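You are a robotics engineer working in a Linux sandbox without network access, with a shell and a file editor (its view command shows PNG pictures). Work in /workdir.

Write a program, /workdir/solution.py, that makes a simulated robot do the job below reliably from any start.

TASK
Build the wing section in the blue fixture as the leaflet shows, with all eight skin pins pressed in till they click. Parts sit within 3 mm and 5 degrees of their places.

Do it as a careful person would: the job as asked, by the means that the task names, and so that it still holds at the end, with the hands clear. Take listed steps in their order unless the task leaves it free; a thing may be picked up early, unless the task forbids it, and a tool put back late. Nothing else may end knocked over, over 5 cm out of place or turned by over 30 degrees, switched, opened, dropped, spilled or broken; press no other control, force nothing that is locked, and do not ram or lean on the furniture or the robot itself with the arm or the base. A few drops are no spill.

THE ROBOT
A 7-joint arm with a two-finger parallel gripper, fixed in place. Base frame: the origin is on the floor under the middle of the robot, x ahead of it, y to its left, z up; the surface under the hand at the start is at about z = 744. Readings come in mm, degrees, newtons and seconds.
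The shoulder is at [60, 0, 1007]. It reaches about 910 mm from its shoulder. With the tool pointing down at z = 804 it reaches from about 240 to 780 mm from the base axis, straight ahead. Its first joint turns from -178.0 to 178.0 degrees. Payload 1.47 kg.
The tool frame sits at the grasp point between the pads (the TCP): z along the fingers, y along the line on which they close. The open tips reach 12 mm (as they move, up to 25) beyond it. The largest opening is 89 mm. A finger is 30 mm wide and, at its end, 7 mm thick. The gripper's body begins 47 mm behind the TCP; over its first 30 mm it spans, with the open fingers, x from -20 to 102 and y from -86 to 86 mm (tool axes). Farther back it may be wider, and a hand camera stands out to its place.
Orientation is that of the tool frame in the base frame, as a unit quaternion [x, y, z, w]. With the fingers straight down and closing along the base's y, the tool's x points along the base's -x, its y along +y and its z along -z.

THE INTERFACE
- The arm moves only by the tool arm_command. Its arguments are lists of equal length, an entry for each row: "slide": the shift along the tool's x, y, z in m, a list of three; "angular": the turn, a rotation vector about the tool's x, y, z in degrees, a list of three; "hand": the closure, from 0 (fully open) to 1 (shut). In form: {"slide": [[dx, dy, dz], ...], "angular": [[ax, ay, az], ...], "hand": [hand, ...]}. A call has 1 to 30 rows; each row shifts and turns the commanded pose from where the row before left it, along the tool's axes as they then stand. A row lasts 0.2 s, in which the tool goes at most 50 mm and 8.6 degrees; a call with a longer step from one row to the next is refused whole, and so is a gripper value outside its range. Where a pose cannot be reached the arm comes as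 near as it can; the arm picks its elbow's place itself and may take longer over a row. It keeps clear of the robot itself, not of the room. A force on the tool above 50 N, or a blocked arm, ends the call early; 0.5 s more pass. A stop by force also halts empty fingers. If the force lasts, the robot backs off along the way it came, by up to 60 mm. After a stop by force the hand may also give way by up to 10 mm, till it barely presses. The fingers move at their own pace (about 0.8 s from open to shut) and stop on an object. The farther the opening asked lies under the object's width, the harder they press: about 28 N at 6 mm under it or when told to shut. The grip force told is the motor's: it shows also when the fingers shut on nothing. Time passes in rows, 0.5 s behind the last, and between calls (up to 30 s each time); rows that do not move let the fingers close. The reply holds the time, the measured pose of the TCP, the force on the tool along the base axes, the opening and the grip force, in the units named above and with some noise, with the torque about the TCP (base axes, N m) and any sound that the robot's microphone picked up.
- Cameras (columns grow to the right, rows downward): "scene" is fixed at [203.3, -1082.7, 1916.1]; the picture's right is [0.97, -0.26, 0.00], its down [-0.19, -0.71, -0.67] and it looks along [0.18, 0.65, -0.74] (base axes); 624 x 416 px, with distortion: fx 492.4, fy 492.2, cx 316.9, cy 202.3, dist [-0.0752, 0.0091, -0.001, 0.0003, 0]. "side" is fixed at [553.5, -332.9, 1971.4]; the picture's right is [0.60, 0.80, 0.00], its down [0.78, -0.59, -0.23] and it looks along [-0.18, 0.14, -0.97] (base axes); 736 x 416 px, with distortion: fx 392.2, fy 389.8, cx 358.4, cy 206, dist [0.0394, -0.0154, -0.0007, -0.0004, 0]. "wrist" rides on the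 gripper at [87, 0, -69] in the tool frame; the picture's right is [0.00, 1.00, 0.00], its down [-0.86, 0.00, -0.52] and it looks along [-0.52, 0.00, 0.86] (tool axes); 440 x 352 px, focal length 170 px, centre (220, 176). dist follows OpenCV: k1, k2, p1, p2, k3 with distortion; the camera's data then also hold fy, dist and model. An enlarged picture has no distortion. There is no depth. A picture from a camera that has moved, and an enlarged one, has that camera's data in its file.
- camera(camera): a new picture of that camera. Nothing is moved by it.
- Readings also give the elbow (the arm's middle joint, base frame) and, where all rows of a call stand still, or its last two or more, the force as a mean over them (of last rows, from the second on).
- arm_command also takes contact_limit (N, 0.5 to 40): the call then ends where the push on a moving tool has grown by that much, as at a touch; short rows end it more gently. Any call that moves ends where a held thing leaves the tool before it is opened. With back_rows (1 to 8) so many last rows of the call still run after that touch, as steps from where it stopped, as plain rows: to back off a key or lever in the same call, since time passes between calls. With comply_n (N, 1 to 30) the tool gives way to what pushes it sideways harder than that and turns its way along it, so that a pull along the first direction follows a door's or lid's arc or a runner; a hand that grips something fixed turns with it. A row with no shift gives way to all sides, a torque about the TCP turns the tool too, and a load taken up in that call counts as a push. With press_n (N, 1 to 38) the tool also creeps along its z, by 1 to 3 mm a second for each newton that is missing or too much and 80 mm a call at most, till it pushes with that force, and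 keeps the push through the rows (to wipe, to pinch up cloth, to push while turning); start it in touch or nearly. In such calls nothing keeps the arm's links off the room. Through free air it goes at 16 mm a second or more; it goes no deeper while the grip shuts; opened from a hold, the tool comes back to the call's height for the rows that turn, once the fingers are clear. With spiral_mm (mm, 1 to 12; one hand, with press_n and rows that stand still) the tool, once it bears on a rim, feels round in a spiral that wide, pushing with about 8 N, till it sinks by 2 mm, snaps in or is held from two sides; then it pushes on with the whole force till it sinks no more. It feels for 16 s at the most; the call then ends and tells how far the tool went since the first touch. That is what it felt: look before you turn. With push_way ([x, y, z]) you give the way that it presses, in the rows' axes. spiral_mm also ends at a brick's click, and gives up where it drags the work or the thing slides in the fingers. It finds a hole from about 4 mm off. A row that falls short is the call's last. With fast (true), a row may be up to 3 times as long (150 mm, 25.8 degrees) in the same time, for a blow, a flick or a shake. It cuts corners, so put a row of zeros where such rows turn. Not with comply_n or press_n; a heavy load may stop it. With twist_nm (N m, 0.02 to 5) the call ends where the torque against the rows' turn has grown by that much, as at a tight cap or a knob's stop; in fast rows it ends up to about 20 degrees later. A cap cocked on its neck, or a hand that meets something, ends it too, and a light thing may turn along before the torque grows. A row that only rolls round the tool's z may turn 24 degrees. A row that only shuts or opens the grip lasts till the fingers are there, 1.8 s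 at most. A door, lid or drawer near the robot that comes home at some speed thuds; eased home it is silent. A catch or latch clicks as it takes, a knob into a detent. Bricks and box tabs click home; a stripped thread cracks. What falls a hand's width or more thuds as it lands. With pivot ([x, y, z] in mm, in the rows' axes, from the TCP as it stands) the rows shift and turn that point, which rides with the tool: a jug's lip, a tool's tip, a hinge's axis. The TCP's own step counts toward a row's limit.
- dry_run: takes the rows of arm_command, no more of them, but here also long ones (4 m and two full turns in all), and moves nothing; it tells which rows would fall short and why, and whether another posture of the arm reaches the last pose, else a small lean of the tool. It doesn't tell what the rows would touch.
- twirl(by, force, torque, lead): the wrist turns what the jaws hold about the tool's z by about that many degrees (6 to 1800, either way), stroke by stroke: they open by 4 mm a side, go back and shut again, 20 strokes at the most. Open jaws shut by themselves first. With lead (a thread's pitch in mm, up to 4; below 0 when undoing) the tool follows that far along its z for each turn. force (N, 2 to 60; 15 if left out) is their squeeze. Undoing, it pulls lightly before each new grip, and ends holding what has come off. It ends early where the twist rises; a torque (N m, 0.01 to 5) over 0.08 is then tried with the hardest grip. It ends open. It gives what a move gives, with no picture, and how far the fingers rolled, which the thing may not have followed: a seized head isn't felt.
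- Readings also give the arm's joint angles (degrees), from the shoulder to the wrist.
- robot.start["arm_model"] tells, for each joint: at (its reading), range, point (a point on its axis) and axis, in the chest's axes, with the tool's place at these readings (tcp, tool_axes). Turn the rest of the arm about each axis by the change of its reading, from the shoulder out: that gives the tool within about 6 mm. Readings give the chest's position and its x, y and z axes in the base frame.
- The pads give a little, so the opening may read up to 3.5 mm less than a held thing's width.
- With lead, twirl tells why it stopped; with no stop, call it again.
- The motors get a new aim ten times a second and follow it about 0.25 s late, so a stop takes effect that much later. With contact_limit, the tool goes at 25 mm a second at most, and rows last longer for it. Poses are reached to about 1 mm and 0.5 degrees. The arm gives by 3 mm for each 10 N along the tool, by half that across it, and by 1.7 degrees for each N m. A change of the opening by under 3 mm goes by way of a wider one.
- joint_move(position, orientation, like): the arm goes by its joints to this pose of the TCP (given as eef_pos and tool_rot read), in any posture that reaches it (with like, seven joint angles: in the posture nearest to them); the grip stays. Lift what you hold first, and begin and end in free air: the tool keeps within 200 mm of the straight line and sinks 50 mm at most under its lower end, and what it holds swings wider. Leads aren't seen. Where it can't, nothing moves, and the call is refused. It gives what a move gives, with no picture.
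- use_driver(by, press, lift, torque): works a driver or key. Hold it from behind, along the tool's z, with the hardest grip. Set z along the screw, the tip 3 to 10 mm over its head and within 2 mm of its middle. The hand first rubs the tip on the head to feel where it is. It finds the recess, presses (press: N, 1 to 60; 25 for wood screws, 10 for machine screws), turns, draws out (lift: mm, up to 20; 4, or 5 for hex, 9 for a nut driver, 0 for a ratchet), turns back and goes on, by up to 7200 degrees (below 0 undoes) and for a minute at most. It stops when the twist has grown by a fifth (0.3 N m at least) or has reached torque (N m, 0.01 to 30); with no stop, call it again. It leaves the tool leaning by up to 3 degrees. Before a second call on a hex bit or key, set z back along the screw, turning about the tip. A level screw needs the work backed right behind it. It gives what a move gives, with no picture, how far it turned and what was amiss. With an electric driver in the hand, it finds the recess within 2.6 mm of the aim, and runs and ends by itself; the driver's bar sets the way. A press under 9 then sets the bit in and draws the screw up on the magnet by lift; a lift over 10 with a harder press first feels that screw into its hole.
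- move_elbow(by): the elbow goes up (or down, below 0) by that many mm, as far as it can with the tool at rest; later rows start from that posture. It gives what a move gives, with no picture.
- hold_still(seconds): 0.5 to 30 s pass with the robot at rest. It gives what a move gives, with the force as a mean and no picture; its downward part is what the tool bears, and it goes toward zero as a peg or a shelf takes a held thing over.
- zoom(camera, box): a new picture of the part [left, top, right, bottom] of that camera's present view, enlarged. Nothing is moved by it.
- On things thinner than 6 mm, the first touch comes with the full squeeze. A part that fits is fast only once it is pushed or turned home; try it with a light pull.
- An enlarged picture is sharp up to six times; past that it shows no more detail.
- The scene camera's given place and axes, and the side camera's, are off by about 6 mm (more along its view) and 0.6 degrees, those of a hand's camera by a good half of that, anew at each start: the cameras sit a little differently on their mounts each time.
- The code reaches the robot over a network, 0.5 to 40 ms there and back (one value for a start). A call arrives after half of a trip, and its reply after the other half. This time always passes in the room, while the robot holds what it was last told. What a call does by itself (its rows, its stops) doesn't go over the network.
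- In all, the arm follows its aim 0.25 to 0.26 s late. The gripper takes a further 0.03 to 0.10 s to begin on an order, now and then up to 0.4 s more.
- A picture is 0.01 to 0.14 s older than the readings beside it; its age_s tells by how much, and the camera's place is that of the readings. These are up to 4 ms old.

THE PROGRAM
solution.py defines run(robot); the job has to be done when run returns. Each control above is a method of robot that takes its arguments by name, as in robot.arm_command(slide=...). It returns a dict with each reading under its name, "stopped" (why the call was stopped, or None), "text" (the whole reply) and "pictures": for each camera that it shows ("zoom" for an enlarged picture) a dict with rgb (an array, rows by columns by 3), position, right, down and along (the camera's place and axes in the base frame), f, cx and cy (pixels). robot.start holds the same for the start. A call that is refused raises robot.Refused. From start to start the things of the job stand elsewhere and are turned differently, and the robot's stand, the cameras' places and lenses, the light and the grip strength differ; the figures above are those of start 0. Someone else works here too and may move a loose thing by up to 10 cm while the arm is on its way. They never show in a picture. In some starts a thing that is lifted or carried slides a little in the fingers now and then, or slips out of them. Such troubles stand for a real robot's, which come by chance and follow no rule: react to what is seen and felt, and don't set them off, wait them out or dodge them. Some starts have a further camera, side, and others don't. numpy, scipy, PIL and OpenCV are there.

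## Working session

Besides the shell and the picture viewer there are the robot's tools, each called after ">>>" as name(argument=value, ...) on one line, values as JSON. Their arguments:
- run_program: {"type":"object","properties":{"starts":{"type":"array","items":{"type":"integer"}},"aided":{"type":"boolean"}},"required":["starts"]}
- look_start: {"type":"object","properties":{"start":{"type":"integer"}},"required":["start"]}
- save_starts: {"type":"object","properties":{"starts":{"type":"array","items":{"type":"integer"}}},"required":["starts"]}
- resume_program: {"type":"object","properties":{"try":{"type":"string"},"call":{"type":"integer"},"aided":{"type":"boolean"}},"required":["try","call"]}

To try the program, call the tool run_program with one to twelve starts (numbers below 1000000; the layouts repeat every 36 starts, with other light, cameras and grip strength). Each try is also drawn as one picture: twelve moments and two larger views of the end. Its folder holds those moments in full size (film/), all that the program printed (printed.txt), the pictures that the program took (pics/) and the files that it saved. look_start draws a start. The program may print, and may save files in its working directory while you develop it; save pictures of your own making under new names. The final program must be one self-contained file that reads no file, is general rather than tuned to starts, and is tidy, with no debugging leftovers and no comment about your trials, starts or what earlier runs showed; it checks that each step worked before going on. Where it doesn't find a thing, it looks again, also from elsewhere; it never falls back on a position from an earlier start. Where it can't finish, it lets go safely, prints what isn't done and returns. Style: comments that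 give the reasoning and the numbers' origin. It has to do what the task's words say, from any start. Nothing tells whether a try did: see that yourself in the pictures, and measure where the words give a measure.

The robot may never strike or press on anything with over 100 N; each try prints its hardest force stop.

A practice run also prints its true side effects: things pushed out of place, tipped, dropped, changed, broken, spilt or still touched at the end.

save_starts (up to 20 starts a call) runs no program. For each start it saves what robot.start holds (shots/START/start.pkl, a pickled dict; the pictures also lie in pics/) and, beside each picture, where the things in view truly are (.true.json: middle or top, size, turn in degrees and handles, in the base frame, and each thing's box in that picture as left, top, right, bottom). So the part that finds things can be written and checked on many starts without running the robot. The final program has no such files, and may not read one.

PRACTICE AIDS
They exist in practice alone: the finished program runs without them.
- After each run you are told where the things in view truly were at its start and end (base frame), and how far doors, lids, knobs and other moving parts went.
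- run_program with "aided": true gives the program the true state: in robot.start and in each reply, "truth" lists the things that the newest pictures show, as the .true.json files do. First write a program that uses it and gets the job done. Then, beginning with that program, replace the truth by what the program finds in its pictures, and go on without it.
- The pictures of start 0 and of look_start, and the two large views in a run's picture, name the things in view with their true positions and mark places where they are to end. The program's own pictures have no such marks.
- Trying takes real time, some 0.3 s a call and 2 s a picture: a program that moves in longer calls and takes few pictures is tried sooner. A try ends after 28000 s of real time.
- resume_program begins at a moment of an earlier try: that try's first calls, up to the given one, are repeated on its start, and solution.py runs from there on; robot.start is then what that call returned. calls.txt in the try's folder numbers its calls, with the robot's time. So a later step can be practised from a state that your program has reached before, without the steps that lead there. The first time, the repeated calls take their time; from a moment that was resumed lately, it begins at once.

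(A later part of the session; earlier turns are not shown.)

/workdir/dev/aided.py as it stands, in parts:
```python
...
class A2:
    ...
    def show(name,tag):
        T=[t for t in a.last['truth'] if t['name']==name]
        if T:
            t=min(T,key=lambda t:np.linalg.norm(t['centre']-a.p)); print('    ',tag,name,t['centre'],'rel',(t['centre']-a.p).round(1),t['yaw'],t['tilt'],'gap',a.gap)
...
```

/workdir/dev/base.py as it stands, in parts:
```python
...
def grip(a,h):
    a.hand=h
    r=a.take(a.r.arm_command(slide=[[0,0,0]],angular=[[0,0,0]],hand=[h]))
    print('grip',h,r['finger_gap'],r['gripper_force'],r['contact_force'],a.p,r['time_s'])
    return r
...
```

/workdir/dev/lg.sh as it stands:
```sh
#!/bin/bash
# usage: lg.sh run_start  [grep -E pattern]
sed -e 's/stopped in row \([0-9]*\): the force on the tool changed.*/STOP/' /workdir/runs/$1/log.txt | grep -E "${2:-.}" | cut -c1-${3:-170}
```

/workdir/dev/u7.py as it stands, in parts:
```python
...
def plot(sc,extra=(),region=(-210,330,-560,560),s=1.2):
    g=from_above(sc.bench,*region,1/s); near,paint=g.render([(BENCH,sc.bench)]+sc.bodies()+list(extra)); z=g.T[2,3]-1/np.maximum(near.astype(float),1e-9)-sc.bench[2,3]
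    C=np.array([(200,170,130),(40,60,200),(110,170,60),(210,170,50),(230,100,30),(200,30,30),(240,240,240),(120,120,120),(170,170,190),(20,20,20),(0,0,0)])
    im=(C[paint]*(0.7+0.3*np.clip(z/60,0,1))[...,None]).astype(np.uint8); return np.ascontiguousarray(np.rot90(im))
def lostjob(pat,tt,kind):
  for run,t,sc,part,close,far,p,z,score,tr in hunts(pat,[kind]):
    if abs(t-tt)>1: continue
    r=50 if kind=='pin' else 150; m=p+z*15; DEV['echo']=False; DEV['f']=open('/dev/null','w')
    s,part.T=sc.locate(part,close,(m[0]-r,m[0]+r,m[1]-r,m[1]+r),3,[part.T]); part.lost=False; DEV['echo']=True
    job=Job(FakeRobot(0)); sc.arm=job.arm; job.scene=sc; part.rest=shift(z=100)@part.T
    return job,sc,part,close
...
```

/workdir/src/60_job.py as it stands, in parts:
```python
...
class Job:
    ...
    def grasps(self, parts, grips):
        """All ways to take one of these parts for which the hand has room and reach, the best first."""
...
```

```bash
cd /workdir; cat dev/u7.py; echo ------; cat dev/u12.py; echo ------; cat dev/x_late.py; echo -----; cat dev/build.sh; echo ----; dev/lg.sh 030_start341 "DROP|hunt|ASIDE|STAND|SETBACK|Stopping|Not in" 220; echo; dev/lg.sh 030_start342 "DROP|hunt|ASIDE|STAND|SETBACK|Stopping|Not in" 220
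```

```text
exec(open('dev/hunts.py').read().rsplit('if __name__',1)[0])
def plot(sc,extra=(),region=(-210,330,-560,560),s=1.2):
    g=from_above(sc.bench,*region,1/s); near,paint=g.render([(BENCH,sc.bench)]+sc.bodies()+list(extra)); z=g.T[2,3]-1/np.maximum(near.astype(float),1e-9)-sc.bench[2,3]
    C=np.array([(200,170,130),(40,60,200),(110,170,60),(210,170,50),(230,100,30),(200,30,30),(240,240,240),(120,120,120),(170,170,190),(20,20,20),(0,0,0)])
    im=(C[paint]*(0.7+0.3*np.clip(z/60,0,1))[...,None]).astype(np.uint8); return np.ascontiguousarray(np.rot90(im))
def lostjob(pat,tt,kind):
  for run,t,sc,part,close,far,p,z,score,tr in hunts(pat,[kind]):
    if abs(t-tt)>1: continue
    r=50 if kind=='pin' else 150; m=p+z*15; DEV['echo']=False; DEV['f']=open('/dev/null','w')
    s,part.T=sc.locate(part,close,(m[0]-r,m[0]+r,m[1]-r,m[1]+r),3,[part.T]); part.lost=False; DEV['echo']=True
    job=Job(FakeRobot(0)); sc.arm=job.arm; job.scene=sc; part.rest=shift(z=100)@part.T
    return job,sc,part,close
if __name__=='__main__':
    ims=[]
    for pat,tt in (('013_start48',350.4),('013_start49',571.1)):
        job,sc,part,close=lostjob(pat,tt,'spar'); print(pat,sc.fixture[:3,3],[(g.grip.T[:3,3].round(),g.opening) for g in job.grasps([part],SPAR.handles)])
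        ims+=[plot(sc,s=.7),close[1].rgb.astype(np.uint8)]; sim(job,SPAR)
    show(ims,2)
------
exec(open('dev/u7.py').read().rsplit("if __name__",1)[0])
job=Job(FakeRobot(0)); arm=job.arm; print(arm.limits)
out=[]
for f in sorted(glob.glob('runs/0[12]*/views.pkl')):
    run=f.split('/')[1]
    if run<'014': continue
    for r in runviews(run):
        T=r['tool']; w=apply(T,(0,0,-arm.wrist_back))-arm.pivots[1]
        if norm(w)<330:
            q=arm.posture(T)
            if q is not None and q[3]>152: out.append((q[3],run,r['t'],T[:3,3].round(),T[:3,2].round(2),T[:3,0].round(1),q.round()))
out.sort(key=lambda o:-o[0]); print(len(out))
seen=set()
for o in out:
    if (o[1],round(o[0]/3)) in seen: continue
    seen.add((o[1],round(o[0]/3))); print(*o[1:])
    if len(seen)>28: break
------
DROP.update(last='skin', limit=2000)
_devdrop = devdrop
def devdrop(job, where, route=None):
    part = job.scene.held
    if 'rng' not in DROP: DROP['rng']=np.random.default_rng(int(abs(np.sum(job.robot.start['pictures']['wrist']['rgb'].astype(np.int64)))))
    rng = DROP['rng']; done = DROP.setdefault('done', set())
    if part is None or where != 'travel' or part.kind.name in done or rng.random() > dict(spar=.4, stringer=.5, skin=.75).get(part.kind.name, 0): return
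    if norm(route[-1][0][:2, 3] - job.scene.fixture[:2, 3]) > 150: return
    done.add(part.kind.name); arm = job.arm
    for T, q in route[:-1]: arm.swing(T, q)
    s = rng.uniform(.6, 1); q = arm.joints + s * (route[-1][1] - arm.joints); arm.swing(arm.forward(q)[0], q)
    devlog('DROP', part.kind.name, s, apply(inv(job.scene.fixture), (arm.T @ job.scene.grip)[:3, 3]).round())
    arm.fingers(job.width + rng.uniform(3, 8)); arm.wait(0.5); arm.fingers(0); job.check_hold(); raise Setback('injected drop: still held')
-----
#!/bin/bash
cd /workdir
if [ "$1" = final ]; then for f in src/*.py; do cat $f; echo; echo; done | grep -v '#DEV' | python3 -c "
import sys,re; s=sys.stdin.read(); sys.stdout.write(re.sub(r'\n{4,}','\n\n\n',s).rstrip()+'\n')" > solution.py
else for f in src/*.py dev/devtools.py $1; do cat $f; echo; echo; done > solution.py; fi
python3 -c "import time;t=time.time();import solution;print('ok',round(time.time()-t,1))"; wc -l solution.py
----
69.4 SETBACK the rib slipped out of the fingers
97.0 hunt rib -5.91 231. -4.51 0. -0. 1  0.84
221.0 DROP spar 0.64 45. -66. 85  
224.0 SETBACK the spar slipped out of the fingers
251.2 hunt spar 51.33 -72.64 56.73 -0.33 -0.94 -0.01 0.81
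251.2 ASIDE spar 51. -73. 57  grip -0. -18. 18  z 0. 1. 0  w 36 roll 0 slant 1 open 50 cost 0.35 carry -0. 371. 17  
299.7 hunt spar 1.52 383.39 0.27 0.59 -0.72 0.38 0.91
317.0 SETBACK the fingers shut to 0.0 mm, not on the spar
340.2 hunt spar 1.95 388.59 -4.95 0.68 -0.73 -0. 0.84
366.7 hunt stringer 31.26 404.06 -6. 0. -0. 1  0.90

167.0 DROP spar 0.90 62. -25. 85  
170.0 SETBACK the spar slipped out of the fingers
193.5 hunt spar 134.09 -40.03 -3.93 1. 0.02 -0.07 0.83
246.9 hunt spar 134.57 -40.34 -4.95 1. 0.02 0. 0.85
```

```bash
cd /workdir; export OMP_NUM_THREADS=1 OPENBLAS_NUM_THREADS=1; cat dev/hunts.py; cat dev/mc.py; cat src/50_scene.py
```

```text
exec(open('dev/t5.py').read().split("if __name__")[0])
CEN={'rib':(11.3,0,25),'spar':(0,0,18),'stringer':(0,0,0),'skin':(0,0,14.5),'pin':(0,0,11.5)}
def hunts(pat,kinds):
    for f in sorted(glob.glob(f'runs/{pat}*/log.txt')):
        run=f.split('/')[1]; L=[l.split() for l in open(f)]; R=None; n=0
        for i,l in enumerate(L[:-1]):
            if l[1]=='hunt' and l[2] in kinds and n<5:
                n+=1; R=R or runviews(run); t=float(l[0]); k=max(j for j in range(len(R)) if R[j]['t']<=t+.06)
                sc=rscene(R[k]); sc.extent=(-202,380,-612,582); x0,x1,y0,y1=sc.extent; far=2000
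                sc.beyond=Shape([(None, box(*sides, -1, 0)) for sides in ((-far, x0 + 8, -far, far), (x1 - 8, far, -far, far),(-far, far, -far, y0 + 8), (-far, far, y1 - 8, far))])
                p=np.array(l[3:6],float); z=np.array(l[6:9],float); tr=L[i+1][2:] if L[i+1][1]=='truth-est' else None
                # the lost part: the one that changes in the next record
                nxt=R[min(k+1,len(R)-1)]['parts']; ch=[j for j,(a,b) in enumerate(zip(R[k]['parts'],nxt)) if a[0]==l[2] and not np.allclose(a[1],b[1])]
                if not ch: ch=[max((j for j,a in enumerate(R[k]['parts']) if a[0]==l[2] and not a[2]),key=lambda j:R[k]['parts'][j][1][2,3])]
                part=sc.parts[ch[0]]; part.lost=True; sc.held=None
                yield run,t,sc,part,[rview(r) for r in R[k-3:k+1]],[rview(r) for r in R[k-7:k-3]],p,z,float(l[9]),tr
if __name__=='__main__':
    ims=[]
    for run,t,sc,part,close,far,p,z,score,tr in hunts(sys.argv[1],sys.argv[2].split(',')):
        DEV['echo']=len(sys.argv)>3; DEV['f']=open('/dev/null','w'); kind=part.kind; r=50 if kind is PIN else 150
        m=p+z*(18 if kind is SPAR else 12); t0=time.time()
        s,T=sc.locate(part,close,(m[0]-r,m[0]+r,m[1]-r,m[1]+r),2 if kind is PIN else 3,[part.T])
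        print(run,t,kind.name,'old',p.round(),z.round(1),score,'truth',tr and ' '.join(tr),'| new',apply(inv(sc.fixture),T[:3,3]).round(),T[:3,2].round(2),round(s,2),'%.1fs'%(time.time()-t0),flush=True)
exec(open('dev/u7.py').read().rsplit('if __name__',1)[0])
from multiprocessing import Pool
import io,contextlib
kind=KINDS[sys.argv[1]]; N=int(sys.argv[2]); S0=int(sys.argv[3]) if len(sys.argv)>3 else 0
SNUG=len(sys.argv)>4
RUNS=[f.split('/')[1] for f in sorted(glob.glob('runs/01[2345]*/log.txt')) if 'start41' not in f]
def setup(seed):
    rng=np.random.default_rng(seed); run=RUNS[rng.integers(len(RUNS))]; job,sc=rjob(run,12); R=runviews(run)
    k=next(i for i,r in enumerate(R) if len(r['parts'])==18); job,sc=rjob(run,k); sc.held=None
    n=rng.integers(len(kind.seats))
    for K in STEPS[:STEPS.index(kind)+1]:
        P=[p for p in sc.parts if p.kind is K]
        for p,seat in list(zip(P,K.seats))[:n if K is kind else 99]: p.T=p.rest=p.seat=sc.fixture@seat
    part=[p for p in sc.parts if p.kind is kind and p.seat is None][0]; seat=job.open_seats(kind)[0]
    rel=sc.relief(sc.bench,700,[part]); a,b=apply(part.T,kind.middle),apply(seat,kind.middle)
    for _ in range(3000):
        s=rng.uniform(0,1)**1.5; c=a+s*(b-a)+np.r_[rng.normal(0,45 if kind is PIN else 25,2),0]
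        base={PIN:turn('y',90),SPAR:turn('x',rng.choice([0,90,-90,90,-90])),RIB:turn('x',rng.choice([90,-90]))}.get(kind,np.eye(4))
        yaw=rng.uniform(0,360) if kind is PIN else heading(part.T[:,0])+s*90*rng.choice([-1,1])+rng.normal(0,15)
        if SNUG and kind is not PIN: yaw=heading((part.T if kind is RIB or s<.5 else seat)[:,0])+rng.normal(0,2.5)
        T=pose(c)@turn('z',yaw)@base@pose(-kind.middle); pts=kind.shape.points
        T=shift(z=-rel.room(apply(T,pts),0))@T; P=apply(T,pts); low=P[P[:,2]<P[:,2].min()+.6]
        sup=np.array([rel.room(q[None],0)<1.2 for q in low[::2]]); Q=low[::2][sup]
        if len(Q)<3: continue
        m=apply(T,kind.middle)
        if kind is PIN:
            if sup.mean()<.7: continue
        elif cv2.pointPolygonTest(cv2.convexHull(Q[:,:2].astype(np.float32)),tuple(map(float,m[:2])),True)<2: continue
        if kind is PIN and rng.random()<.6:
            way=T[:3,1]*rng.choice([-1,1]); T0=T
            for i in range(int(rng.uniform(30,200))):
                U=pose(way)@T; r=rel.room(apply(U,pts),0)
                if r<-.5: break
                if r>1.5: U=shift(z=-r)@U
                T=U
        if SNUG and kind is not PIN:
            way=np.cross((0,0,1),T[:3,0])*rng.choice([-1,1]); hit=False
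            for i in range(60):
                U=pose(way)@T; r=rel.room(apply(U,pts),0)
                if r<-.5: hit=True; break
                if r>1.5: break
                T=U
            if not hit: continue
            T=pose(-way*rng.uniform(0,5))@T
        if not sc.on_bench(apply(T,pts),0): continue
        if kind is PIN and rel.room(apply(T,pts),0)>-.6 and np.mean([rel.room(q[None],0)<1.2 for q in apply(T,[(5.95,0,z) for z in range(2,26,2)])])<.7: continue
        break
    part.T=T; part.rest=shift(z=200)@T; return run,job,sc,part,n
def one(seed):
    run,job,sc,part,n=setup(seed); T0=part.T; steps=[]; t=time.time(); ok=False
    for _ in range(14):
        try: g=job.choose(kind,job.open_seats(kind)[0])
        except GiveUp: break
        p=g.part; p.T=g.outcome if g.purpose=='aside' else g.goal; p.tried.append(g.grip.cost)
        if p is part: steps.append('drag' if g.grip.drag else g.purpose)
        p.seat=g.goal if g.purpose=='seat' else None
        if g.purpose!='aside' or slant(p.T[:3,2])<1 and kind not in (RIB,PIN): p.rest=p.T
        if part.seat is not None: ok=True; break
    im=None
    if not ok:
        c=apply(inv(sc.bench),part.middle()); r=90 if kind is PIN else 170; im=plot(sc,region=(c[0]-r,c[0]+r,c[1]-r,c[1]+r),s=130/r); im=np.ascontiguousarray(im[:255,:255]); cv2.putText(im,str(seed),(2,14),0,.5,(255,255,0))
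    return seed,run,ok,steps,apply(inv(sc.fixture),apply(T0,kind.middle)).round(),round(norm(apply(T0,kind.middle)[:2])),time.time()-t,im
if __name__=='__main__':
    cv2.setNumThreads(1); R=Pool(2).map(one,range(S0,S0+N),1)
    from collections import Counter
    print(Counter(' '.join(r[3]) if r[2] else 'FAIL' for r in R),'time',np.percentile([r[6] for r in R],[50,90,100]).round())
    for r in R:
        if not r[2]: print(r[0],r[1],r[3],r[4],'radius',r[5])
    ims=[r[7] for r in R if r[7] is not None][:15]
    if ims: show(ims,5)
# ---------------------------------------------------------------- what is where

BENCH_Z = 744  # the task's figure for the surface; the fixture's fit then measures it
CAMERA_AT = np.array([87.0, 0, -69])  # the hand camera in the tool's frame, from the task
MOUNT_SLACK = (4, 4, 6, 0.6, 0.6, 0.6)  # how far off its stated place it may sit (mm, degrees)
ON_BENCH = (10, 10, 0.3, 0.1, 0.1, 5)  # how a thing that lies flat may differ from where it was last seen
BARELY = (1, 1, 0.3, 0.3, 0.3, 0.5)  # the same for one that was measured from four sides


def best_of(scored):
    return max(scored, key=lambda pair: pair[0])


class GiveUp(Exception):
    """The job can't be finished."""


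class Part:
    def __init__(self, kind, T):
        self.kind, self.T = kind, T
        self.rest = T  # where it last stood as it should: a safe place to put it back
        self.seat = None  # its seat in the fixture, once it is known to sit there
        self.lost = False  # it isn't at T any more, but likely near there
        self.tried = []  # the sorts of grip that it was taken with, by their costs: another sort is liked better next time
        self.clicked = False  # a pin was heard to snap home

    def middle(self):
        return apply(self.T, self.kind.middle)

    def askew(self):
        """Whether it lies otherwise than where it last stood properly."""
        d = offset(self.rest, self.T)
        return norm(d[:3]) > 6 or slant(self.T[:3, 2]) > 6


class Scene:
    """The hand camera and the model of the bench that is built from its pictures."""

    def __init__(self, robot, arm):
        self.robot, self.arm = robot, arm
        first = View(robot.start["pictures"]["wrist"])
        self.mount = inv(arm.T) @ first.T  # the camera as stated, in the tool's frame
        self.bias = np.zeros(3)  # between the camera's stated place and the tool's readings, in the base frame
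        self.eye = np.eye(4)  # the camera as it really sits, against its stated pose
        self.cast = None
        self.pairs = []
        self.fixture = self.bench = self.extent = self.beyond = self.rack = self.bar = self.stand = None
        self.parts = []
        self.held = None  # the part in the fingers
        self.grip = None  # its pose in the tool's frame

    # ---- pictures

    def picture(self, of=None):
        """A picture from the hand camera, enlarged on the points `of` if there are any."""
        if of is None:
            shot = self.robot.camera(camera="wrist")["pictures"]["wrist"]
        else:
            wide = self.robot.start["pictures"]["wrist"]
            size = np.array(wide["rgb"].shape[1::-1])
            uv = Camera(self.arm.T @ self.mount @ self.eye, wide["f"], (wide["cx"], wide["cy"]), *size).project(of)
            lo, hi = np.clip(uv.min(0) - 12, 0, size), np.clip(uv.max(0) + 12, 0, size)
            half = size / 2 * np.clip(np.max((hi - lo) / size), 0.25, 1)
            middle = np.clip((lo + hi) / 2, half, size - half)
            shot = self.robot.zoom(camera="wrist", box=np.r_[middle - half, middle + half].round().astype(int).tolist())["pictures"]["zoom"]
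        view = View(shot, self.cast)
        view.stated = view.T
        self.pairs.append((self.arm.T, view.stated))
        self.place_view(view)
        devpic(self, view, shot)  #DEV
        return view

    def place_view(self, view):
        view.T = pose(-self.bias) @ view.stated @ self.eye
        view.tool = pose(-self.bias) @ view.stated @ inv(self.mount)
        view.hand = [(hand_shape(round(self.arm.gap)), view.tool)]

    def viewpoint(self, target, distance, yaw, pitch, above=14):
        """A tool pose whose camera sees the target from that far, `above` degrees over the picture's middle.

        The camera's side of the hand points to the heading yaw, and pitch tips the fingers that way.
        """
        R = (turn("z", yaw) @ turn("y", -pitch) @ turn("x", 180))[:3, :3]
        sight = self.mount[:3, :3] @ (0, -np.sin(np.radians(above)), np.cos(np.radians(above)))
        return pose(target - R @ (CAMERA_AT + distance * sight), R)

    # ---- the model

    def bodies(self, without=()):
        fixed = [(FIXTURE, self.fixture), (DOWELS, self.fixture), (RACK, self.rack), (BAR, self.bar), (STAND, self.stand)]
        loose = [(p.kind.shape, p.T) for p in self.parts if p is not self.held and p not in without and not p.lost]
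        return [(shape, T) for shape, T in fixed if T is not None] + loose

    def relief(self, frame, reach, without=()):
        return Relief(self.bodies(without) + [(BENCH, self.bench)], frame, reach)

    def fixture_guesses(self, views, around, reach, count):
        """Poses at which a blue plate of the fixture's size shows in the views."""
        grid = from_above(pose((around[0], around[1], 0)), -reach, reach, -reach, reach, 6)
        z = BENCH_Z + 12
        places = best_places(level_map(views, "blue", grid, z), grid, z, rectangle(120, 149), count)
        return [T @ shift(-11) if T[:3, 0] @ self.arm.outward(T[:3, 3]) > 0 else T @ turn("z", 180) @ shift(-11) for T in places]

    def confirm_fixture(self, view, near):
        """The fixture's pose if it is in this view. Only the combs and posts tell which way round it is."""
        tries = []
        for guess in self.fixture_guesses([view], near, 400, 1):
            for T in (guess, guess @ shift(22) @ turn("z", 180)):
                T = fit(Shape(PLATE, 5), T, [view], (15, 15, 15, 1, 1, 4), search=(8, 5, 4))[0]
                tries.append(fit(FIXTURE, T, [view], (5, 5, 5, 1, 1, 2), search=(2.5, 2.5))[:2])
        T, score = max(tries, key=lambda t: t[1], default=(None, 0))
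        devlog('confirm', [round(t[1], 2) for t in tries])  #DEV
        return pose(T[:3, 3]) @ turn("z", heading(T[:, 0])) if score > 0.65 else None

    def calibrate(self, views):
        """Fit the fixture's pose and the camera's seat on its mount together, and tie the camera to the tool's readings.

        Views from far apart fix the camera's turn; views with the hand turned and tipped fix its shift.
        """
        free = (20, 20, 15, 0, 0, 4)
        T, _, first = fit(Shape(PLATE, 5), self.fixture, views, free, search=(10, 6, 4, 2.5), eye=MOUNT_SLACK)
        T, score, second = fit(FIXTURE, T, views, free, search=(2.5,) * 4, eye=MOUNT_SLACK)
        self.eye = self.eye @ first @ second
        # stated place = reading + bias + R @ mount; the last three rows lean on the task's figures where the poses say little.
        A = np.vstack([np.c_[tool[:3, :3], np.eye(3)] for tool, _ in self.pairs] + [0.3 * np.eye(3, 6)])
        b = np.concatenate([stated[:3, 3] - tool[:3, 3] for tool, stated in self.pairs] + [0.3 * CAMERA_AT])
        solution = np.linalg.lstsq(A, b, rcond=None)[0]
        turned = Rotation.from_matrix([tool[:3, :3].T @ stated[:3, :3] for tool, stated in self.pairs]).mean()
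        self.fixture = pose(self.bias - solution[3:]) @ T
        self.bench = self.fixture @ shift(z=-12)
        self.mount, self.bias = pose(solution[:3], turned.as_matrix()), solution[3:]
        self.cast = np.median([view.wood_cast() for view in views], 0)
        for view in views:
            self.place_view(view)
            view.cast, view.maps = self.cast, {}
        devlog('calib', self.fixture[:3, 3], heading(self.fixture[:, 0]), score, offset(np.eye(4), self.eye), solution)  #DEV
        return score

    def find_bench(self, views):
        """The bench top's outline: the hull of the wood that joins up with the fixture."""
        grid = from_above(self.bench, -500, 800, -900, 900, 5)
        wood = cv2.morphologyEx((level_map(views, "wood", grid, self.bench[2, 3]) > 0.5).astype(np.uint8), cv2.MORPH_OPEN, np.ones((3, 3)))
        patches = cv2.findContours(cv2.dilate(wood, np.ones((9, 9))), cv2.RETR_EXTERNAL, cv2.CHAIN_APPROX_SIMPLE)[0]
        if not patches:
            raise GiveUp("the bench top can't be made out")
        rim = apply(inv(self.bench), grid.on_level(max(patches, key=cv2.contourArea)[:, 0] + 0.5, self.bench[2, 3]))
        lo, hi = rim.min(0) + 20, rim.max(0) - 20  # less what it was grown by
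        self.extent = x0, x1, y0, y1 = lo[0], hi[0], lo[1], hi[1]
        # The grey floor would pass for aluminium, so all that lies beyond the bench's edges is blanked out.
        far = 2000
        self.beyond = Shape([(None, box(*sides, -1, 0)) for sides in ((-far, x0 + 8, -far, far), (x1 - 8, far, -far, far),
                                                                      (-far, far, -far, y0 + 8), (-far, far, y1 - 8, far))])
        devlog('bench', np.array(self.extent))  #DEV

    def search(self, views, shape, colour, outline, height, rests, count, region=None, free=ON_BENCH, without=()):
        """Find a shape by its colour and outline at some height over the bench.

        rests: its possible poses relative to the outline. Gives (score, pose) pairs, the best first.
        """
        grid = from_above(self.bench, *(region or self.extent), 3)
        z, known, found = self.bench[2, 3] + height, self.bodies(without), []
        field = level_map(views, colour, grid, z, known + [(self.beyond, self.bench)])
        for place in best_places(field, grid, z, outline, count):
            near = sorted(views, key=lambda v: norm(v.T[:3, 3] - place[:3, 3]) / v.f + 9 * ~v.inside(v.project(place[:3, 3]), 20))[:3]
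            for rest in rests:
                T, score, _ = fit(shape, place @ shift(z=-height) @ rest, near, free, known, search=(8, 4, 2.5, 2.5))
                found.append((score, T))
        found.sort(key=lambda f: -f[0])
        devlog('search', colour, [(round(s, 2), apply(inv(self.fixture), T[:3, 3]).round()) for s, T in found[:4]])  #DEV
        return found

    def find_stand(self, views):
        """The leaflet's stand, by its white front edge behind the fixture: the one tall thing near the work."""
        rests = [turn("z", a) @ shift(-15) for a in (0, 180)]
        found = self.search(views, STAND, "white", rectangle(15, 210), 4, rests, 3, (140,) + self.extent[1:])
        self.stand = next((T for score, T in found if T[:3, 0] @ self.bench[:3, 0] > 0 and score > 0.5), None)

    def find_holders(self, views):
        """The rack with its ribs and the bar with its pins, each fitted as one body."""
        if self.rack is None:  # seen from one side the green is smeared, so the neighbouring slots are tried too
            loaded = Shape(sum((placed(RIB_BODY, T) for T in SLOTS), RACK_BODY), 6)
            rests = [turn("z", a) @ shift(-12.5, y) for a in (0, 180) for y in (-30, 0, 30)]
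            for score, T in self.search(views, loaded, "green", rectangle(112, 75), 35, rests, 1)[:1]:
                if score > 0.62:
                    self.rack = T
                    self.parts += [Part(RIB, T @ slot) for slot in SLOTS]
        if self.bar is None:
            loaded = Shape(sum((placed(PIN_BODY, T) for T in SOCKETS), BAR_BODY))
            for score, T in self.search(views, loaded, "white", rectangle(146, 14), 20, [np.eye(4)], 4)[:1]:
                if score > 0.62:
                    self.bar = T
                    self.parts += [Part(PIN, T @ socket) for socket in SOCKETS]

    def find_loose(self, views):
        """The skin, the stringers and the spars where they lie on the bench; each hides from the next search."""
        for kind, outline, height, rest in ((SKIN, np.array(SKIN_OUTLINE, float), 3, 0), (STRINGER, rectangle(122, 6), 8, 6),
                                            (SPAR, rectangle(122, 7), 36, 0)):
            missing = len(kind.seats) - sum(p.kind is kind for p in self.parts)
            if not missing:
                continue
            for score, T in self.search(views, kind.shape, kind.colour, outline, height, [shift(z=rest)], missing + 2):
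                twin = any(p.kind is kind and abs(offset(p.T, T)[1]) < 12 and norm(offset(p.T, T)[:3]) < 200 for p in self.parts)
                if missing and score > 0.55 and not twin:
                    self.parts.append(Part(kind, T))
                    missing -= 1

    def missing(self):
        return [kind.name for kind in STEPS if sum(p.kind is kind for p in self.parts) < len(kind.seats)]

    # ---- single parts

    def measure(self, part, T, frame, views, free, spread=None, likely=()):
        """Fit a part to the views, starting at T. Gives its pose and the score.

        free is what it may be off by in the axes of `frame`. Larger moves are tried too: the `likely` ones, and
        a search within `spread`. They have to fit clearly better, the more so the larger they are.
        Where moves are listed, the first fit stands for there having been none.
        """
        local, others = inv(frame) @ T, self.bodies([part])
        shape = part.kind.shape.placed(local)
        fits = [fit(shape, frame, views, np.minimum(free, 0.5) if likely else free, others, (8, 4, 2.5, 2.5, 2.5))]
        fits += [fit(shape, frame, views, free, others, (2.5, 2.5, 2.5))] if part.kind is SPAR else []
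        fits += [fit(shape, frame @ move, views, free, others, (8, 4, 2.5, 2.5)) for move in likely]
        if spread is not None:
            start = scan(shape, part.kind.colour, [frame], spread, views, others)[0]
            fits.append(fit(shape, start, views, free, others, (4, 2.5, 2.5, 2.5)))
        found, score, _ = max(fits, key=lambda f: f[1] - 0.025 * (f is not fits[0]) - 0.001 * norm(offset(frame, f[0])))
        if found is not fits[0][0]: devlog('   scanned', offset(fits[0][0], found), fits[0][1], score)  #DEV
        return found @ local, score

    def in_fingers(self):
        """The held part's pose in the tool's frame, and the score.

        The pads fix three of its six freedoms: it can slide along the tool's x and z and turn about y.
        Its weight pulls it down, which is nearly along the camera's view and easily taken for a smaller move.
        """
        kind = self.held.kind
        view = self.portrait(kind, self.arm.T @ self.grip, margin=5)
        pads = view.tool @ shift(z=18)
        free = (3, 0.3, 2, 0.15, 2, 2 if kind is SKIN else 0.15)
        spread = (6, 0, 12, 0, 30, 0) if kind is PIN else (50, 0, 8, 0, 15, 10 * (kind is SKIN))
        down = -pads[2, :3] * (1, 0, 1)
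        slides = product((6, 12, 18, 24), [0]) if kind is PIN else product((4, 8, 12, 16), (0, -4, 4))
        likely = [np.eye(4)] + [pose(slide * down) @ turn("y", pitch) for slide, pitch in slides]
        T, score = self.measure(self.held, view.tool @ self.grip, pads, [view], free, spread, likely)
        return inv(view.tool) @ T, score

    def portrait(self, kind, T, margin=12):
        """A picture enlarged on a part at the pose T."""
        lo, hi = kind.shape.corners.min(0) - margin, kind.shape.corners.max(0) + margin
        return self.picture(apply(T, [(x, y, z) for x in (lo[0], hi[0]) for y in (lo[1], hi[1]) for z in (lo[2], hi[2])]))

    def locate(self, part, views, region, cell, hints):
        """Find a part in any pose within a region of the bench, or at one of the poses hinted at. Gives the score and its pose.

        The long axis of a blob of its colour gives all but the roll about that axis, which is tried in steps.
        """
        kind, others = part.kind, self.bodies([part]) + [(self.beyond, self.bench)]
        shape = kind.shape.placed(pose(-kind.middle))
        heights = self.bench[2, 3] + np.arange(cell / 2, 125, cell)
        to_axis = inv(frame_along((0, 0, 0), np.eye(3)[kind.axis]))
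        rolls = range(0, 360 // len(kind.rolls), 30)
        spread = {PIN: (6, 6, 12, 40, 40, 0), SKIN: (8, 8, 8, 15, 15, 10)}.get(kind, (40, 10, 10, 20, 6, 6))

        def tried(start):
            T, score, _ = fit(shape, start, views, (8, 5, 5, 10, 10, 0 if kind is PIN else 5), others, (6, 4, 2.5, 2.5))
            T = T @ pose(-kind.middle)
            devlog('   blob', apply(inv(self.fixture), T[:3, 3]).round(), T[:3, 2], score)  #DEV
            sunk = apply(T, kind.shape.points)[:, 2].min() < self.bench[2, 3] - 5
            return score * (not sunk) - 0.1 * (kind is PIN and T[2, 2] < -0.7), T  # a pin hardly stands on its head

        found = [tried(T @ pose(kind.middle)) for T in hints]
        for blob in unexplained(views, "red" if kind is SKIN else kind.colour, others, from_above(self.bench, *region, cell), heights):
            if kind is SKIN:  # much on the bench is white, but only its knob is red
                groups = [[pose(blob.mean(0) - (0, 0, 13)) @ turn("z", a) for a in range(0, 180, 15)]]
            else:
                axis = np.linalg.eigh(np.cov(blob.T))[1][:, 2] if len(blob) > 3 else np.array([1.0, 0, 0])
                groups = [[frame_along(blob.mean(0), s * axis) @ turn("z", roll) @ to_axis for roll in rolls] for s in (1, -1)]
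            if kind is PIN:  # so small a blob may be too round to show an axis
                groups += [[pose(blob.mean(0)) @ turn("z", a + half) @ turn("y", 90) for a in range(0, 180, 20)] for half in (0, 180)]
            found += [tried(T) for guesses in groups for T in scan(shape, kind.colour, guesses, spread, views, others, keep=2)]
            if max(score for score, _ in found) > 0.85:
                break
        if kind is not SPAR:
            return self.settled(part, *best_of(found), views)

        def rolled(angle):
            return shift(z=18) @ turn("x", angle) @ shift(z=-18)

        # Next to white things a spar's outline doesn't show by its colour, and only its narrow slots tell up from down.
        for moves in (map(shift, range(-60, 61, 6)), map(rolled, range(20, 360, 20))):
            score, T = best_of(found)
            found += [tried(T @ move @ pose(kind.middle)) for move in moves if score < 0.85]
        score, T = best_of(found)
        return best_of([self.settled(part, score, T, views), self.settled(part, *tried(T @ rolled(180) @ pose(kind.middle)), views)])

    def settled(self, part, score, T, views):
        """Of the poses that look like T, the one whose top points up most; flat on the bench if that fits about as well."""
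        kind = part.kind
        T = max((T @ turn("xyz"[kind.axis], roll) for roll in kind.rolls), key=lambda S: S[2, 2] - (kind is PIN) * S[2, 0])
        flat = self.laid_flat(kind, T)
        flat, flat_score = self.measure(part, flat, pose(apply(flat, kind.middle)), views, (5, 5, 1, 0.1, 0.1, 3))
        devlog('   flat', flat_score, score, T[:3, 2])  #DEV
        if flat_score > score - 0.04 and norm(offset(flat, self.laid_flat(kind, flat))) < 2.5 and abs(flat[2, kind.axis]) < 0.1:
            return flat_score, self.laid_flat(kind, flat)
        return score, T

    def check_neighbours(self, part, views):
        """Mark as lost the loose parts within 70 mm of this one that show well, but not as they were: it has pushed them."""
        own = apply(part.T, part.kind.shape.points[::8])
        for other in self.parts:
            shape = other.kind.shape
            if other is part or other.seat is not None or norm(apply(other.T, shape.points[::8])[:, None] - own, axis=2).min() > 70:
                continue
            rest = self.bodies([other])
            if other.kind is not PIN and sum(view.cover(shape, other.T, rest)[1] for view in views) > 1500:
                other.lost |= fit(shape, other.T, views, BARELY, rest, (2.5, 2.5))[1] < other.kind.proof + 0.05

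    def laid_flat(self, kind, T):
        """The nearest pose in which the part lies flat on the bench."""
        up = np.eye(3)[np.argmax(abs(T[2, :3]))]
        axis = np.cross(up * np.sign(T[2, :3] @ up), T[2, :3])
        flat = T @ pose(kind.middle) @ nudge(np.r_[0, 0, 0, unit(axis) * np.degrees(np.arcsin(norm(axis)))]) @ pose(-kind.middle)
        return shift(z=self.bench[2, 3] - apply(flat, kind.shape.points)[:, 2].min()) @ flat

    def on_bench(self, points, margin):
        x, y, _ = apply(inv(self.bench), points).T
        x0, x1, y0, y1 = self.extent
        return min(x.min() - x0, x1 - x.max(), y.min() - y0, y1 - y.max()) > margin

    def on_fixture(self, part):
        return np.all(abs(apply(inv(self.fixture), part.middle())[:2] - (11, 0)) < (121, 150))

    def strays(self):
        return [p for p in self.parts if p.seat is None and p.askew()]

    @staticmethod
    def covered(points, parts):
        """Whether one of these parts lies over any of the points."""
        return bool(parts) and Relief([(p.kind.shape, p.T) for p in parts], pose(points.mean(0)), 150).room(points, 0) < 0
```

```bash
cd /workdir; export OMP_NUM_THREADS=1 OPENBLAS_NUM_THREADS=1; cat > dev/v1.py <<'E'
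exec(open('dev/u7.py').read().rsplit("if __name__",1)[0])
ims=[]
for pat,tt in (('030_start341',340.2),('030_start342',246.9)):
    job,sc,part,close=lostjob(pat,tt,'spar'); print(pat,sc.fixture[:3,3],sc.extent,[(g.grip.T[:3,3].round(),g.opening,g.grip.drag) for g in job.grasps([part],SPAR.handles)])
    ims+=[plot(sc,s=.7),close[1].rgb.astype(np.uint8)]; sim(job,SPAR)
show(ims,2)
E
time python3 dev/v1.py
```

```text
030_start341 [456.37 321.49 752.22] (-202, 380, -612, 582) [(array([-110.,  -18.,   18.]), 50, True), (array([124., -18.,  18.]), 50, True), (array([110., -18.,  18.]), 46, True), (array([-110.,  -18.,   18.]), 50, True), (array([124., -18.,  18.]), 50, True), (array([110., -18.,  18.]), 46, True), (array([120., -23.,  18.]), 50, True), (array([-114.,  -23.,   18.]), 50, True), (array([114., -23.,  18.]), 50, True), (array([134., -23.,  18.]), 50, True), (array([-100.,  -23.,   18.]), 46, True), (array([120., -23.,  18.]), 50, True), (array([100., -23.,  18.]), 46, True), (array([134., -23.,  18.]), 50, True), (array([114., -23.,  18.]), 50, True), (array([-114.,  -23.,   18.]), 50, True), (array([100., -23.,  18.]), 46, True), (array([-100.,  -23.,   18.]), 46, True), (array([127., -22.,  18.]), 50, True), (array([107., -22.,  18.]), 46, True), (array([-107.,  -22.,   18.]), 50, True), (array([141., -22.,  18.]), 50, True), (array([107., -22.,  18.]), 50, True)]
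 0.3 plan spar -0. -234. -11  grip 24. 0. 35  z 0. -0. -1  w 14 roll 0 slant 0 open 28 cost 0.51
GIVEUP 0
030_start342 [400.     5.03 751.39] (-202, 380, -612, 582) [(array([141., -22.,  18.]), 43, True)]
GIVEUP 0
real	0m11.249s
user	0m10.934s
sys	0m0.132s
```

View /workdir/pics/s1.png

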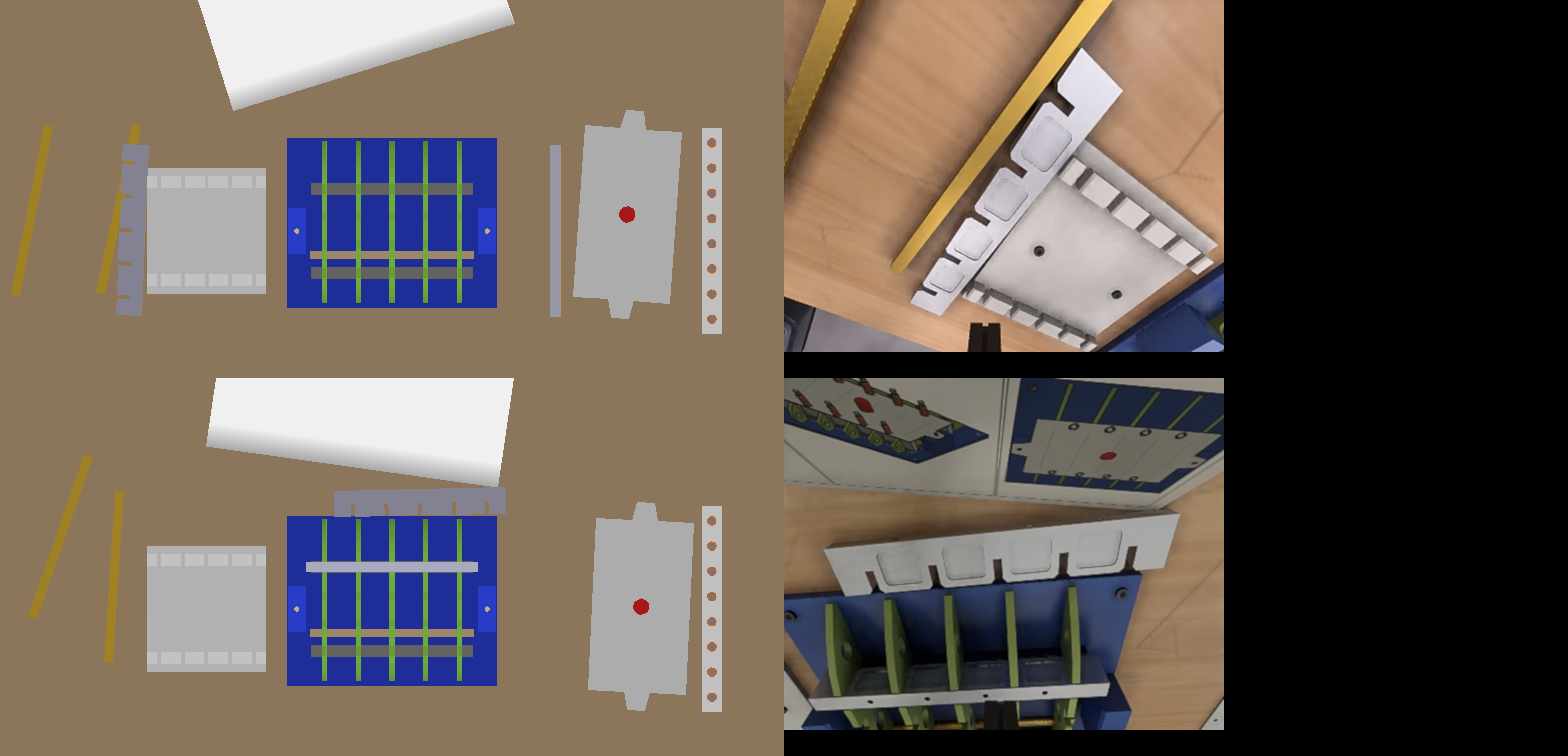

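```bash
cd /workdir; export OMP_NUM_THREADS=1 OPENBLAS_NUM_THREADS=1; cat dev/ed.py; cat dev/t5.py; grep -n "def sim" -A22 dev/*.py | head -60; cat src/40_arm.py
```

```text
def sub(f,a,b):
    f='/workdir/src/'+{'g':'10_geometry','m':'20_models','v':'30_vision','a':'40_arm','s':'50_scene','j':'60_job','h':'00_head'}[f]+'.py'
    s=open(f).read(); assert s.count(a)==1,(s.count(a),f,a); open(f,'w').write(s.replace(a,b))
exec(open('dev/lib.py').read())
def rjob(run,k=-1):
    R=runviews(run)
    if isinstance(k,float): k=min(range(len(R)),key=lambda i:abs(R[i]['t']-k))
    sc=rscene(R[k]); job=Job(FakeRobot(0)); sc.arm=job.arm; job.scene=sc; sc.extent=(-202,380,-612,582)
    for p in sc.parts:
        if p.kind is RIB and p.seat is None: p.rest=min([sc.rack@s for s in SLOTS],key=lambda T:norm(offset(T,p.T)))
        if p.kind is PIN and p.seat is None: p.rest=min([sc.bar@s for s in SOCKETS],key=lambda T:norm(offset(T,p.T)))
    return job,sc
def sim(job,kind,n=6):
    "play the planner with ideal outcomes"
    sc=job.scene; sc.held=None
    for _ in range(n):
        if not job.open_seats(kind): print('done'); return
        seat=job.open_seats(kind)[0]; t=time.time()
        try: g=job.choose(kind,seat)
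        except GiveUp as e: print('GIVEUP',round(time.time()-t)); return
        print('%4.1f'%(time.time()-t),end=' '); devgrasp(job,g); p=g.part; p.T=g.outcome if g.purpose=='aside' else g.goal; p.tried.append(g.grip.cost)
        if g.purpose=='seat': p.seat=g.goal
        if g.purpose!='aside' or slant(p.T[:3,2])<1 and kind not in (RIB,PIN): p.rest=p.T
def setT(sc,p,xyz,z):
    p.T=min([q for q in [p.T]],key=id)
if __name__=='__main__':
    for a in sys.argv[1:]:
        run,t,kind=a.split(':'); print('==',a); job,sc=rjob(run,float(t)); sim(job,KINDS[kind],9)
dev/t5.py:10:def sim(job,kind,n=6):
dev/t5.py-11-    "play the planner with ideal outcomes"
dev/t5.py-12-    sc=job.scene; sc.held=None
dev/t5.py-13-    for _ in range(n):
dev/t5.py-14-        if not job.open_seats(kind): print('done'); return
dev/t5.py-15-        seat=job.open_seats(kind)[0]; t=time.time()
dev/t5.py-16-        try: g=job.choose(kind,seat)
dev/t5.py-17-        except GiveUp as e: print('GIVEUP',round(time.time()-t)); return
dev/t5.py-18-        print('%4.1f'%(time.time()-t),end=' '); devgrasp(job,g); p=g.part; p.T=g.outcome if g.purpose=='aside' else g.goal; p.tried.append(g.grip.cost)
dev/t5.py-19-        if g.purpose=='seat': p.seat=g.goal
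dev/t5.py-20-        if g.purpose!='aside' or slant(p.T[:3,2])<1 and kind not in (RIB,PIN): p.rest=p.T
dev/t5.py-21-def setT(sc,p,xyz,z):
dev/t5.py-22-    p.T=min([q for q in [p.T]],key=id)
dev/t5.py-23-if __name__=='__main__':
dev/t5.py-24-    for a in sys.argv[1:]:
dev/t5.py-25-        run,t,kind=a.split(':'); print('==',a); job,sc=rjob(run,float(t)); sim(job,KINDS[kind],9)
# ---------------------------------------------------------------- the arm

FULL_GAP = 88.7  # what the open fingers read
PAD_GIVE = 3.5  # the opening may read this much under a held thing's width
SHORT = "out of reach"  # the reply's words for a row that fell short


class Setback(Exception):
    """A step went wrong in a way that a fresh look and another try may put right."""


class Arm:
    """The robot's controls in terms of poses.

    The commanded pose (aim) is tracked apart from the measured one: the joints stop up to 0.7 mm to
    either side of it, and feeding that back would only add the errors up.
    """

    def __init__(self, robot):
        self.robot = robot
        start, model = robot.start, robot.start["arm_model"]
        chest = pose(start["chest position"], np.array(start["chest axes"], float).T)
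        self.zero, self.limits = np.array(model["at"]), np.array(model["range"])
        self.pivots, self.axes = apply(chest, model["point"]), unit(np.array(model["axis"]) @ chest[:3, :3].T)
        self.home = chest @ pose(model["tcp"], Rotation.from_matrix(np.array(model["tool_axes"]).T).as_matrix())
        self.stretch = norm(self.pivots[3] - self.pivots[1]) + norm(self.pivots[5] - self.pivots[3])  # shoulder to wrist
        wrist = apply(inv(self.home), self.pivots[5])
        self.wrist_back, self.wrist_aside = -wrist[2], norm(wrist[:2])
        self.snapped = False  # set when the microphone picks up a pin's snap
        self.note(start)
        self.aim, self.closure = self.T, float(np.clip(1 - self.gap / FULL_GAP, 0, 1))

    def note(self, reply):
        self.T = pose(reply["eef_pos"], Rotation.from_quat(reply["tool_rot"]).as_matrix())
        self.force, self.gap = np.array(reply["contact_force"]), reply["finger_gap"]
        self.joints, self.text = np.array(reply["joint angles"]), reply["text"]
        self.stopped = reply["stopped"] or (SHORT if SHORT in self.text else None)
        self.snapped |= any(line.startswith("heard") and ("snap" in line or "click" in line) for line in self.text.split("\n"))
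        devnote(self, reply)  #DEV

    def forward(self, joints):
        """The tool's pose at these joint angles, with each joint's axis and a point on it."""
        turns = Rotation.from_rotvec(self.axes * (joints - self.zero)[:, None], degrees=True).as_matrix()
        T, axes, pivots = np.eye(4), [], []
        for R, axis, pivot in zip(turns, self.axes, self.pivots):
            axes.append(T[:3, :3] @ axis)
            pivots.append(apply(T, pivot))
            T = T @ pose(pivot - R @ pivot, R)
        return T @ self.home, np.array(axes), np.array(pivots)

    def outward(self, p):
        """The level direction from the first joint to this point."""
        return unit((p - self.pivots[0]) * (1, 1, 0))

    def posture(self, T):
        """Joint angles for a pose with the elbow straight up (third joint at 0), or None if out of reach."""
        azimuth = heading(self.outward(T[:3, 3]))
        q = np.array([azimuth, 0, 0, 80, 0, 80, azimuth - heading(T[:3, 1]) - 90])
        free = [0, 1, 3, 4, 5, 6]
        for _ in range(30):
            at, axes, pivots = self.forward(q)
            error = np.r_[T[:3, 3] - at[:3, 3], 200 * Rotation.from_matrix(T[:3, :3] @ at[:3, :3].T).as_rotvec()]
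            if abs(error).max() < 0.5:
                q[6] = (q[6] + 180) % 360 - 180
                return q if self.limits[6, 0] + 6 < q[6] < self.limits[6, 1] - 6 else None
            J = np.c_[np.cross(axes, at[:3, 3] - pivots), 200 * axes].T[:, free]
            step = np.degrees(np.linalg.solve(J.T @ J + 100 * np.eye(6), J.T @ error))
            q[free] += step * min(1, 20 / abs(step).max())
            q[:6] = np.clip(q[:6], self.limits[:6, 0] + 3, self.limits[:6, 1] - 3)
        return None

    def stretches_to(self, T):
        """Within the arm's length with 12 mm to spare (the model is good to 6), and not folded up against the robot."""
        wrist = apply(T, (0, 0, -self.wrist_back)) - self.pivots[1]
        distance = np.hypot(wrist @ T[:3, 2], norm(wrist @ T[:3, :2]) - self.wrist_aside)
        return wrist @ self.outward(T[:3, 3]) > 170 and distance < self.stretch - 12

    def reaches(self, T):
        return self.stretches_to(T) and self.posture(T) is not None

    def swing(self, T, q):
        """Go by the joints; this also brings the elbow back up and makes the aim exact again."""
        try:
            self.note(self.robot.joint_move(position=T[:3, 3].tolist(), orientation=Rotation.from_matrix(T[:3, :3]).as_quat().tolist(),
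                                            like=q.tolist()))
        except self.robot.Refused:
            devlog('REFUSED', T[:3, 3])  #DEV
            self.move(T, contact_limit=15)  # the straight way, by touch
            return
        self.aim = self.T if self.stopped else T

    def move(self, T, step=25.0, **options):
        """Go in a straight line, `step` mm or 5 degrees a row. Tells whether it got there."""
        start, d = self.aim, offset(self.aim, T)
        if norm(d) < 0.01:
            return True
        n = max(1, int(np.ceil(max(norm(d[:3]) / step, norm(d[3:]) / 5))))
        slide = [(nudge(d * i / n)[:3, :3].T @ d[:3] / n / 1000).tolist() for i in range(n)]
        for i in range(0, n, 30):
            rows = slide[i:i + 30]
            self.note(self.robot.arm_command(slide=rows, angular=[(d[3:] / n).tolist()] * len(rows),
                                             hand=[self.closure] * len(rows), **options))
            if self.stopped:
                break
        if not self.stopped:
            self.aim = T
        elif "row's line" in self.text:  # a touch that was asked for leaves the aim on the line
            line = T[:3, 3] - start[:3, 3]
            self.aim = start @ nudge(d * np.clip((self.T[:3, 3] - start[:3, 3]) @ line / max(line @ line, 1e-9), 0, 1))
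        else:
            self.aim = self.T
        return not self.stopped

    def rise(self, dz, **options):
        return self.move(shift(z=dz) @ self.aim, **options)

    def fingers(self, gap, rows=1):
        """Set the opening, in so many steps; 0 grips with full force."""
        before, self.closure = self.closure, float(np.clip(1 - gap / FULL_GAP, 0, 1))
        if before != self.closure:
            steps = np.linspace(before, self.closure, max(rows, 1) + 1)[1:].tolist()
            self.note(self.robot.arm_command(slide=[[0, 0, 0]] * len(steps), angular=[[0, 0, 0]] * len(steps), hand=steps))

    def wait(self, seconds):
        self.note(self.robot.hold_still(seconds=seconds))
```

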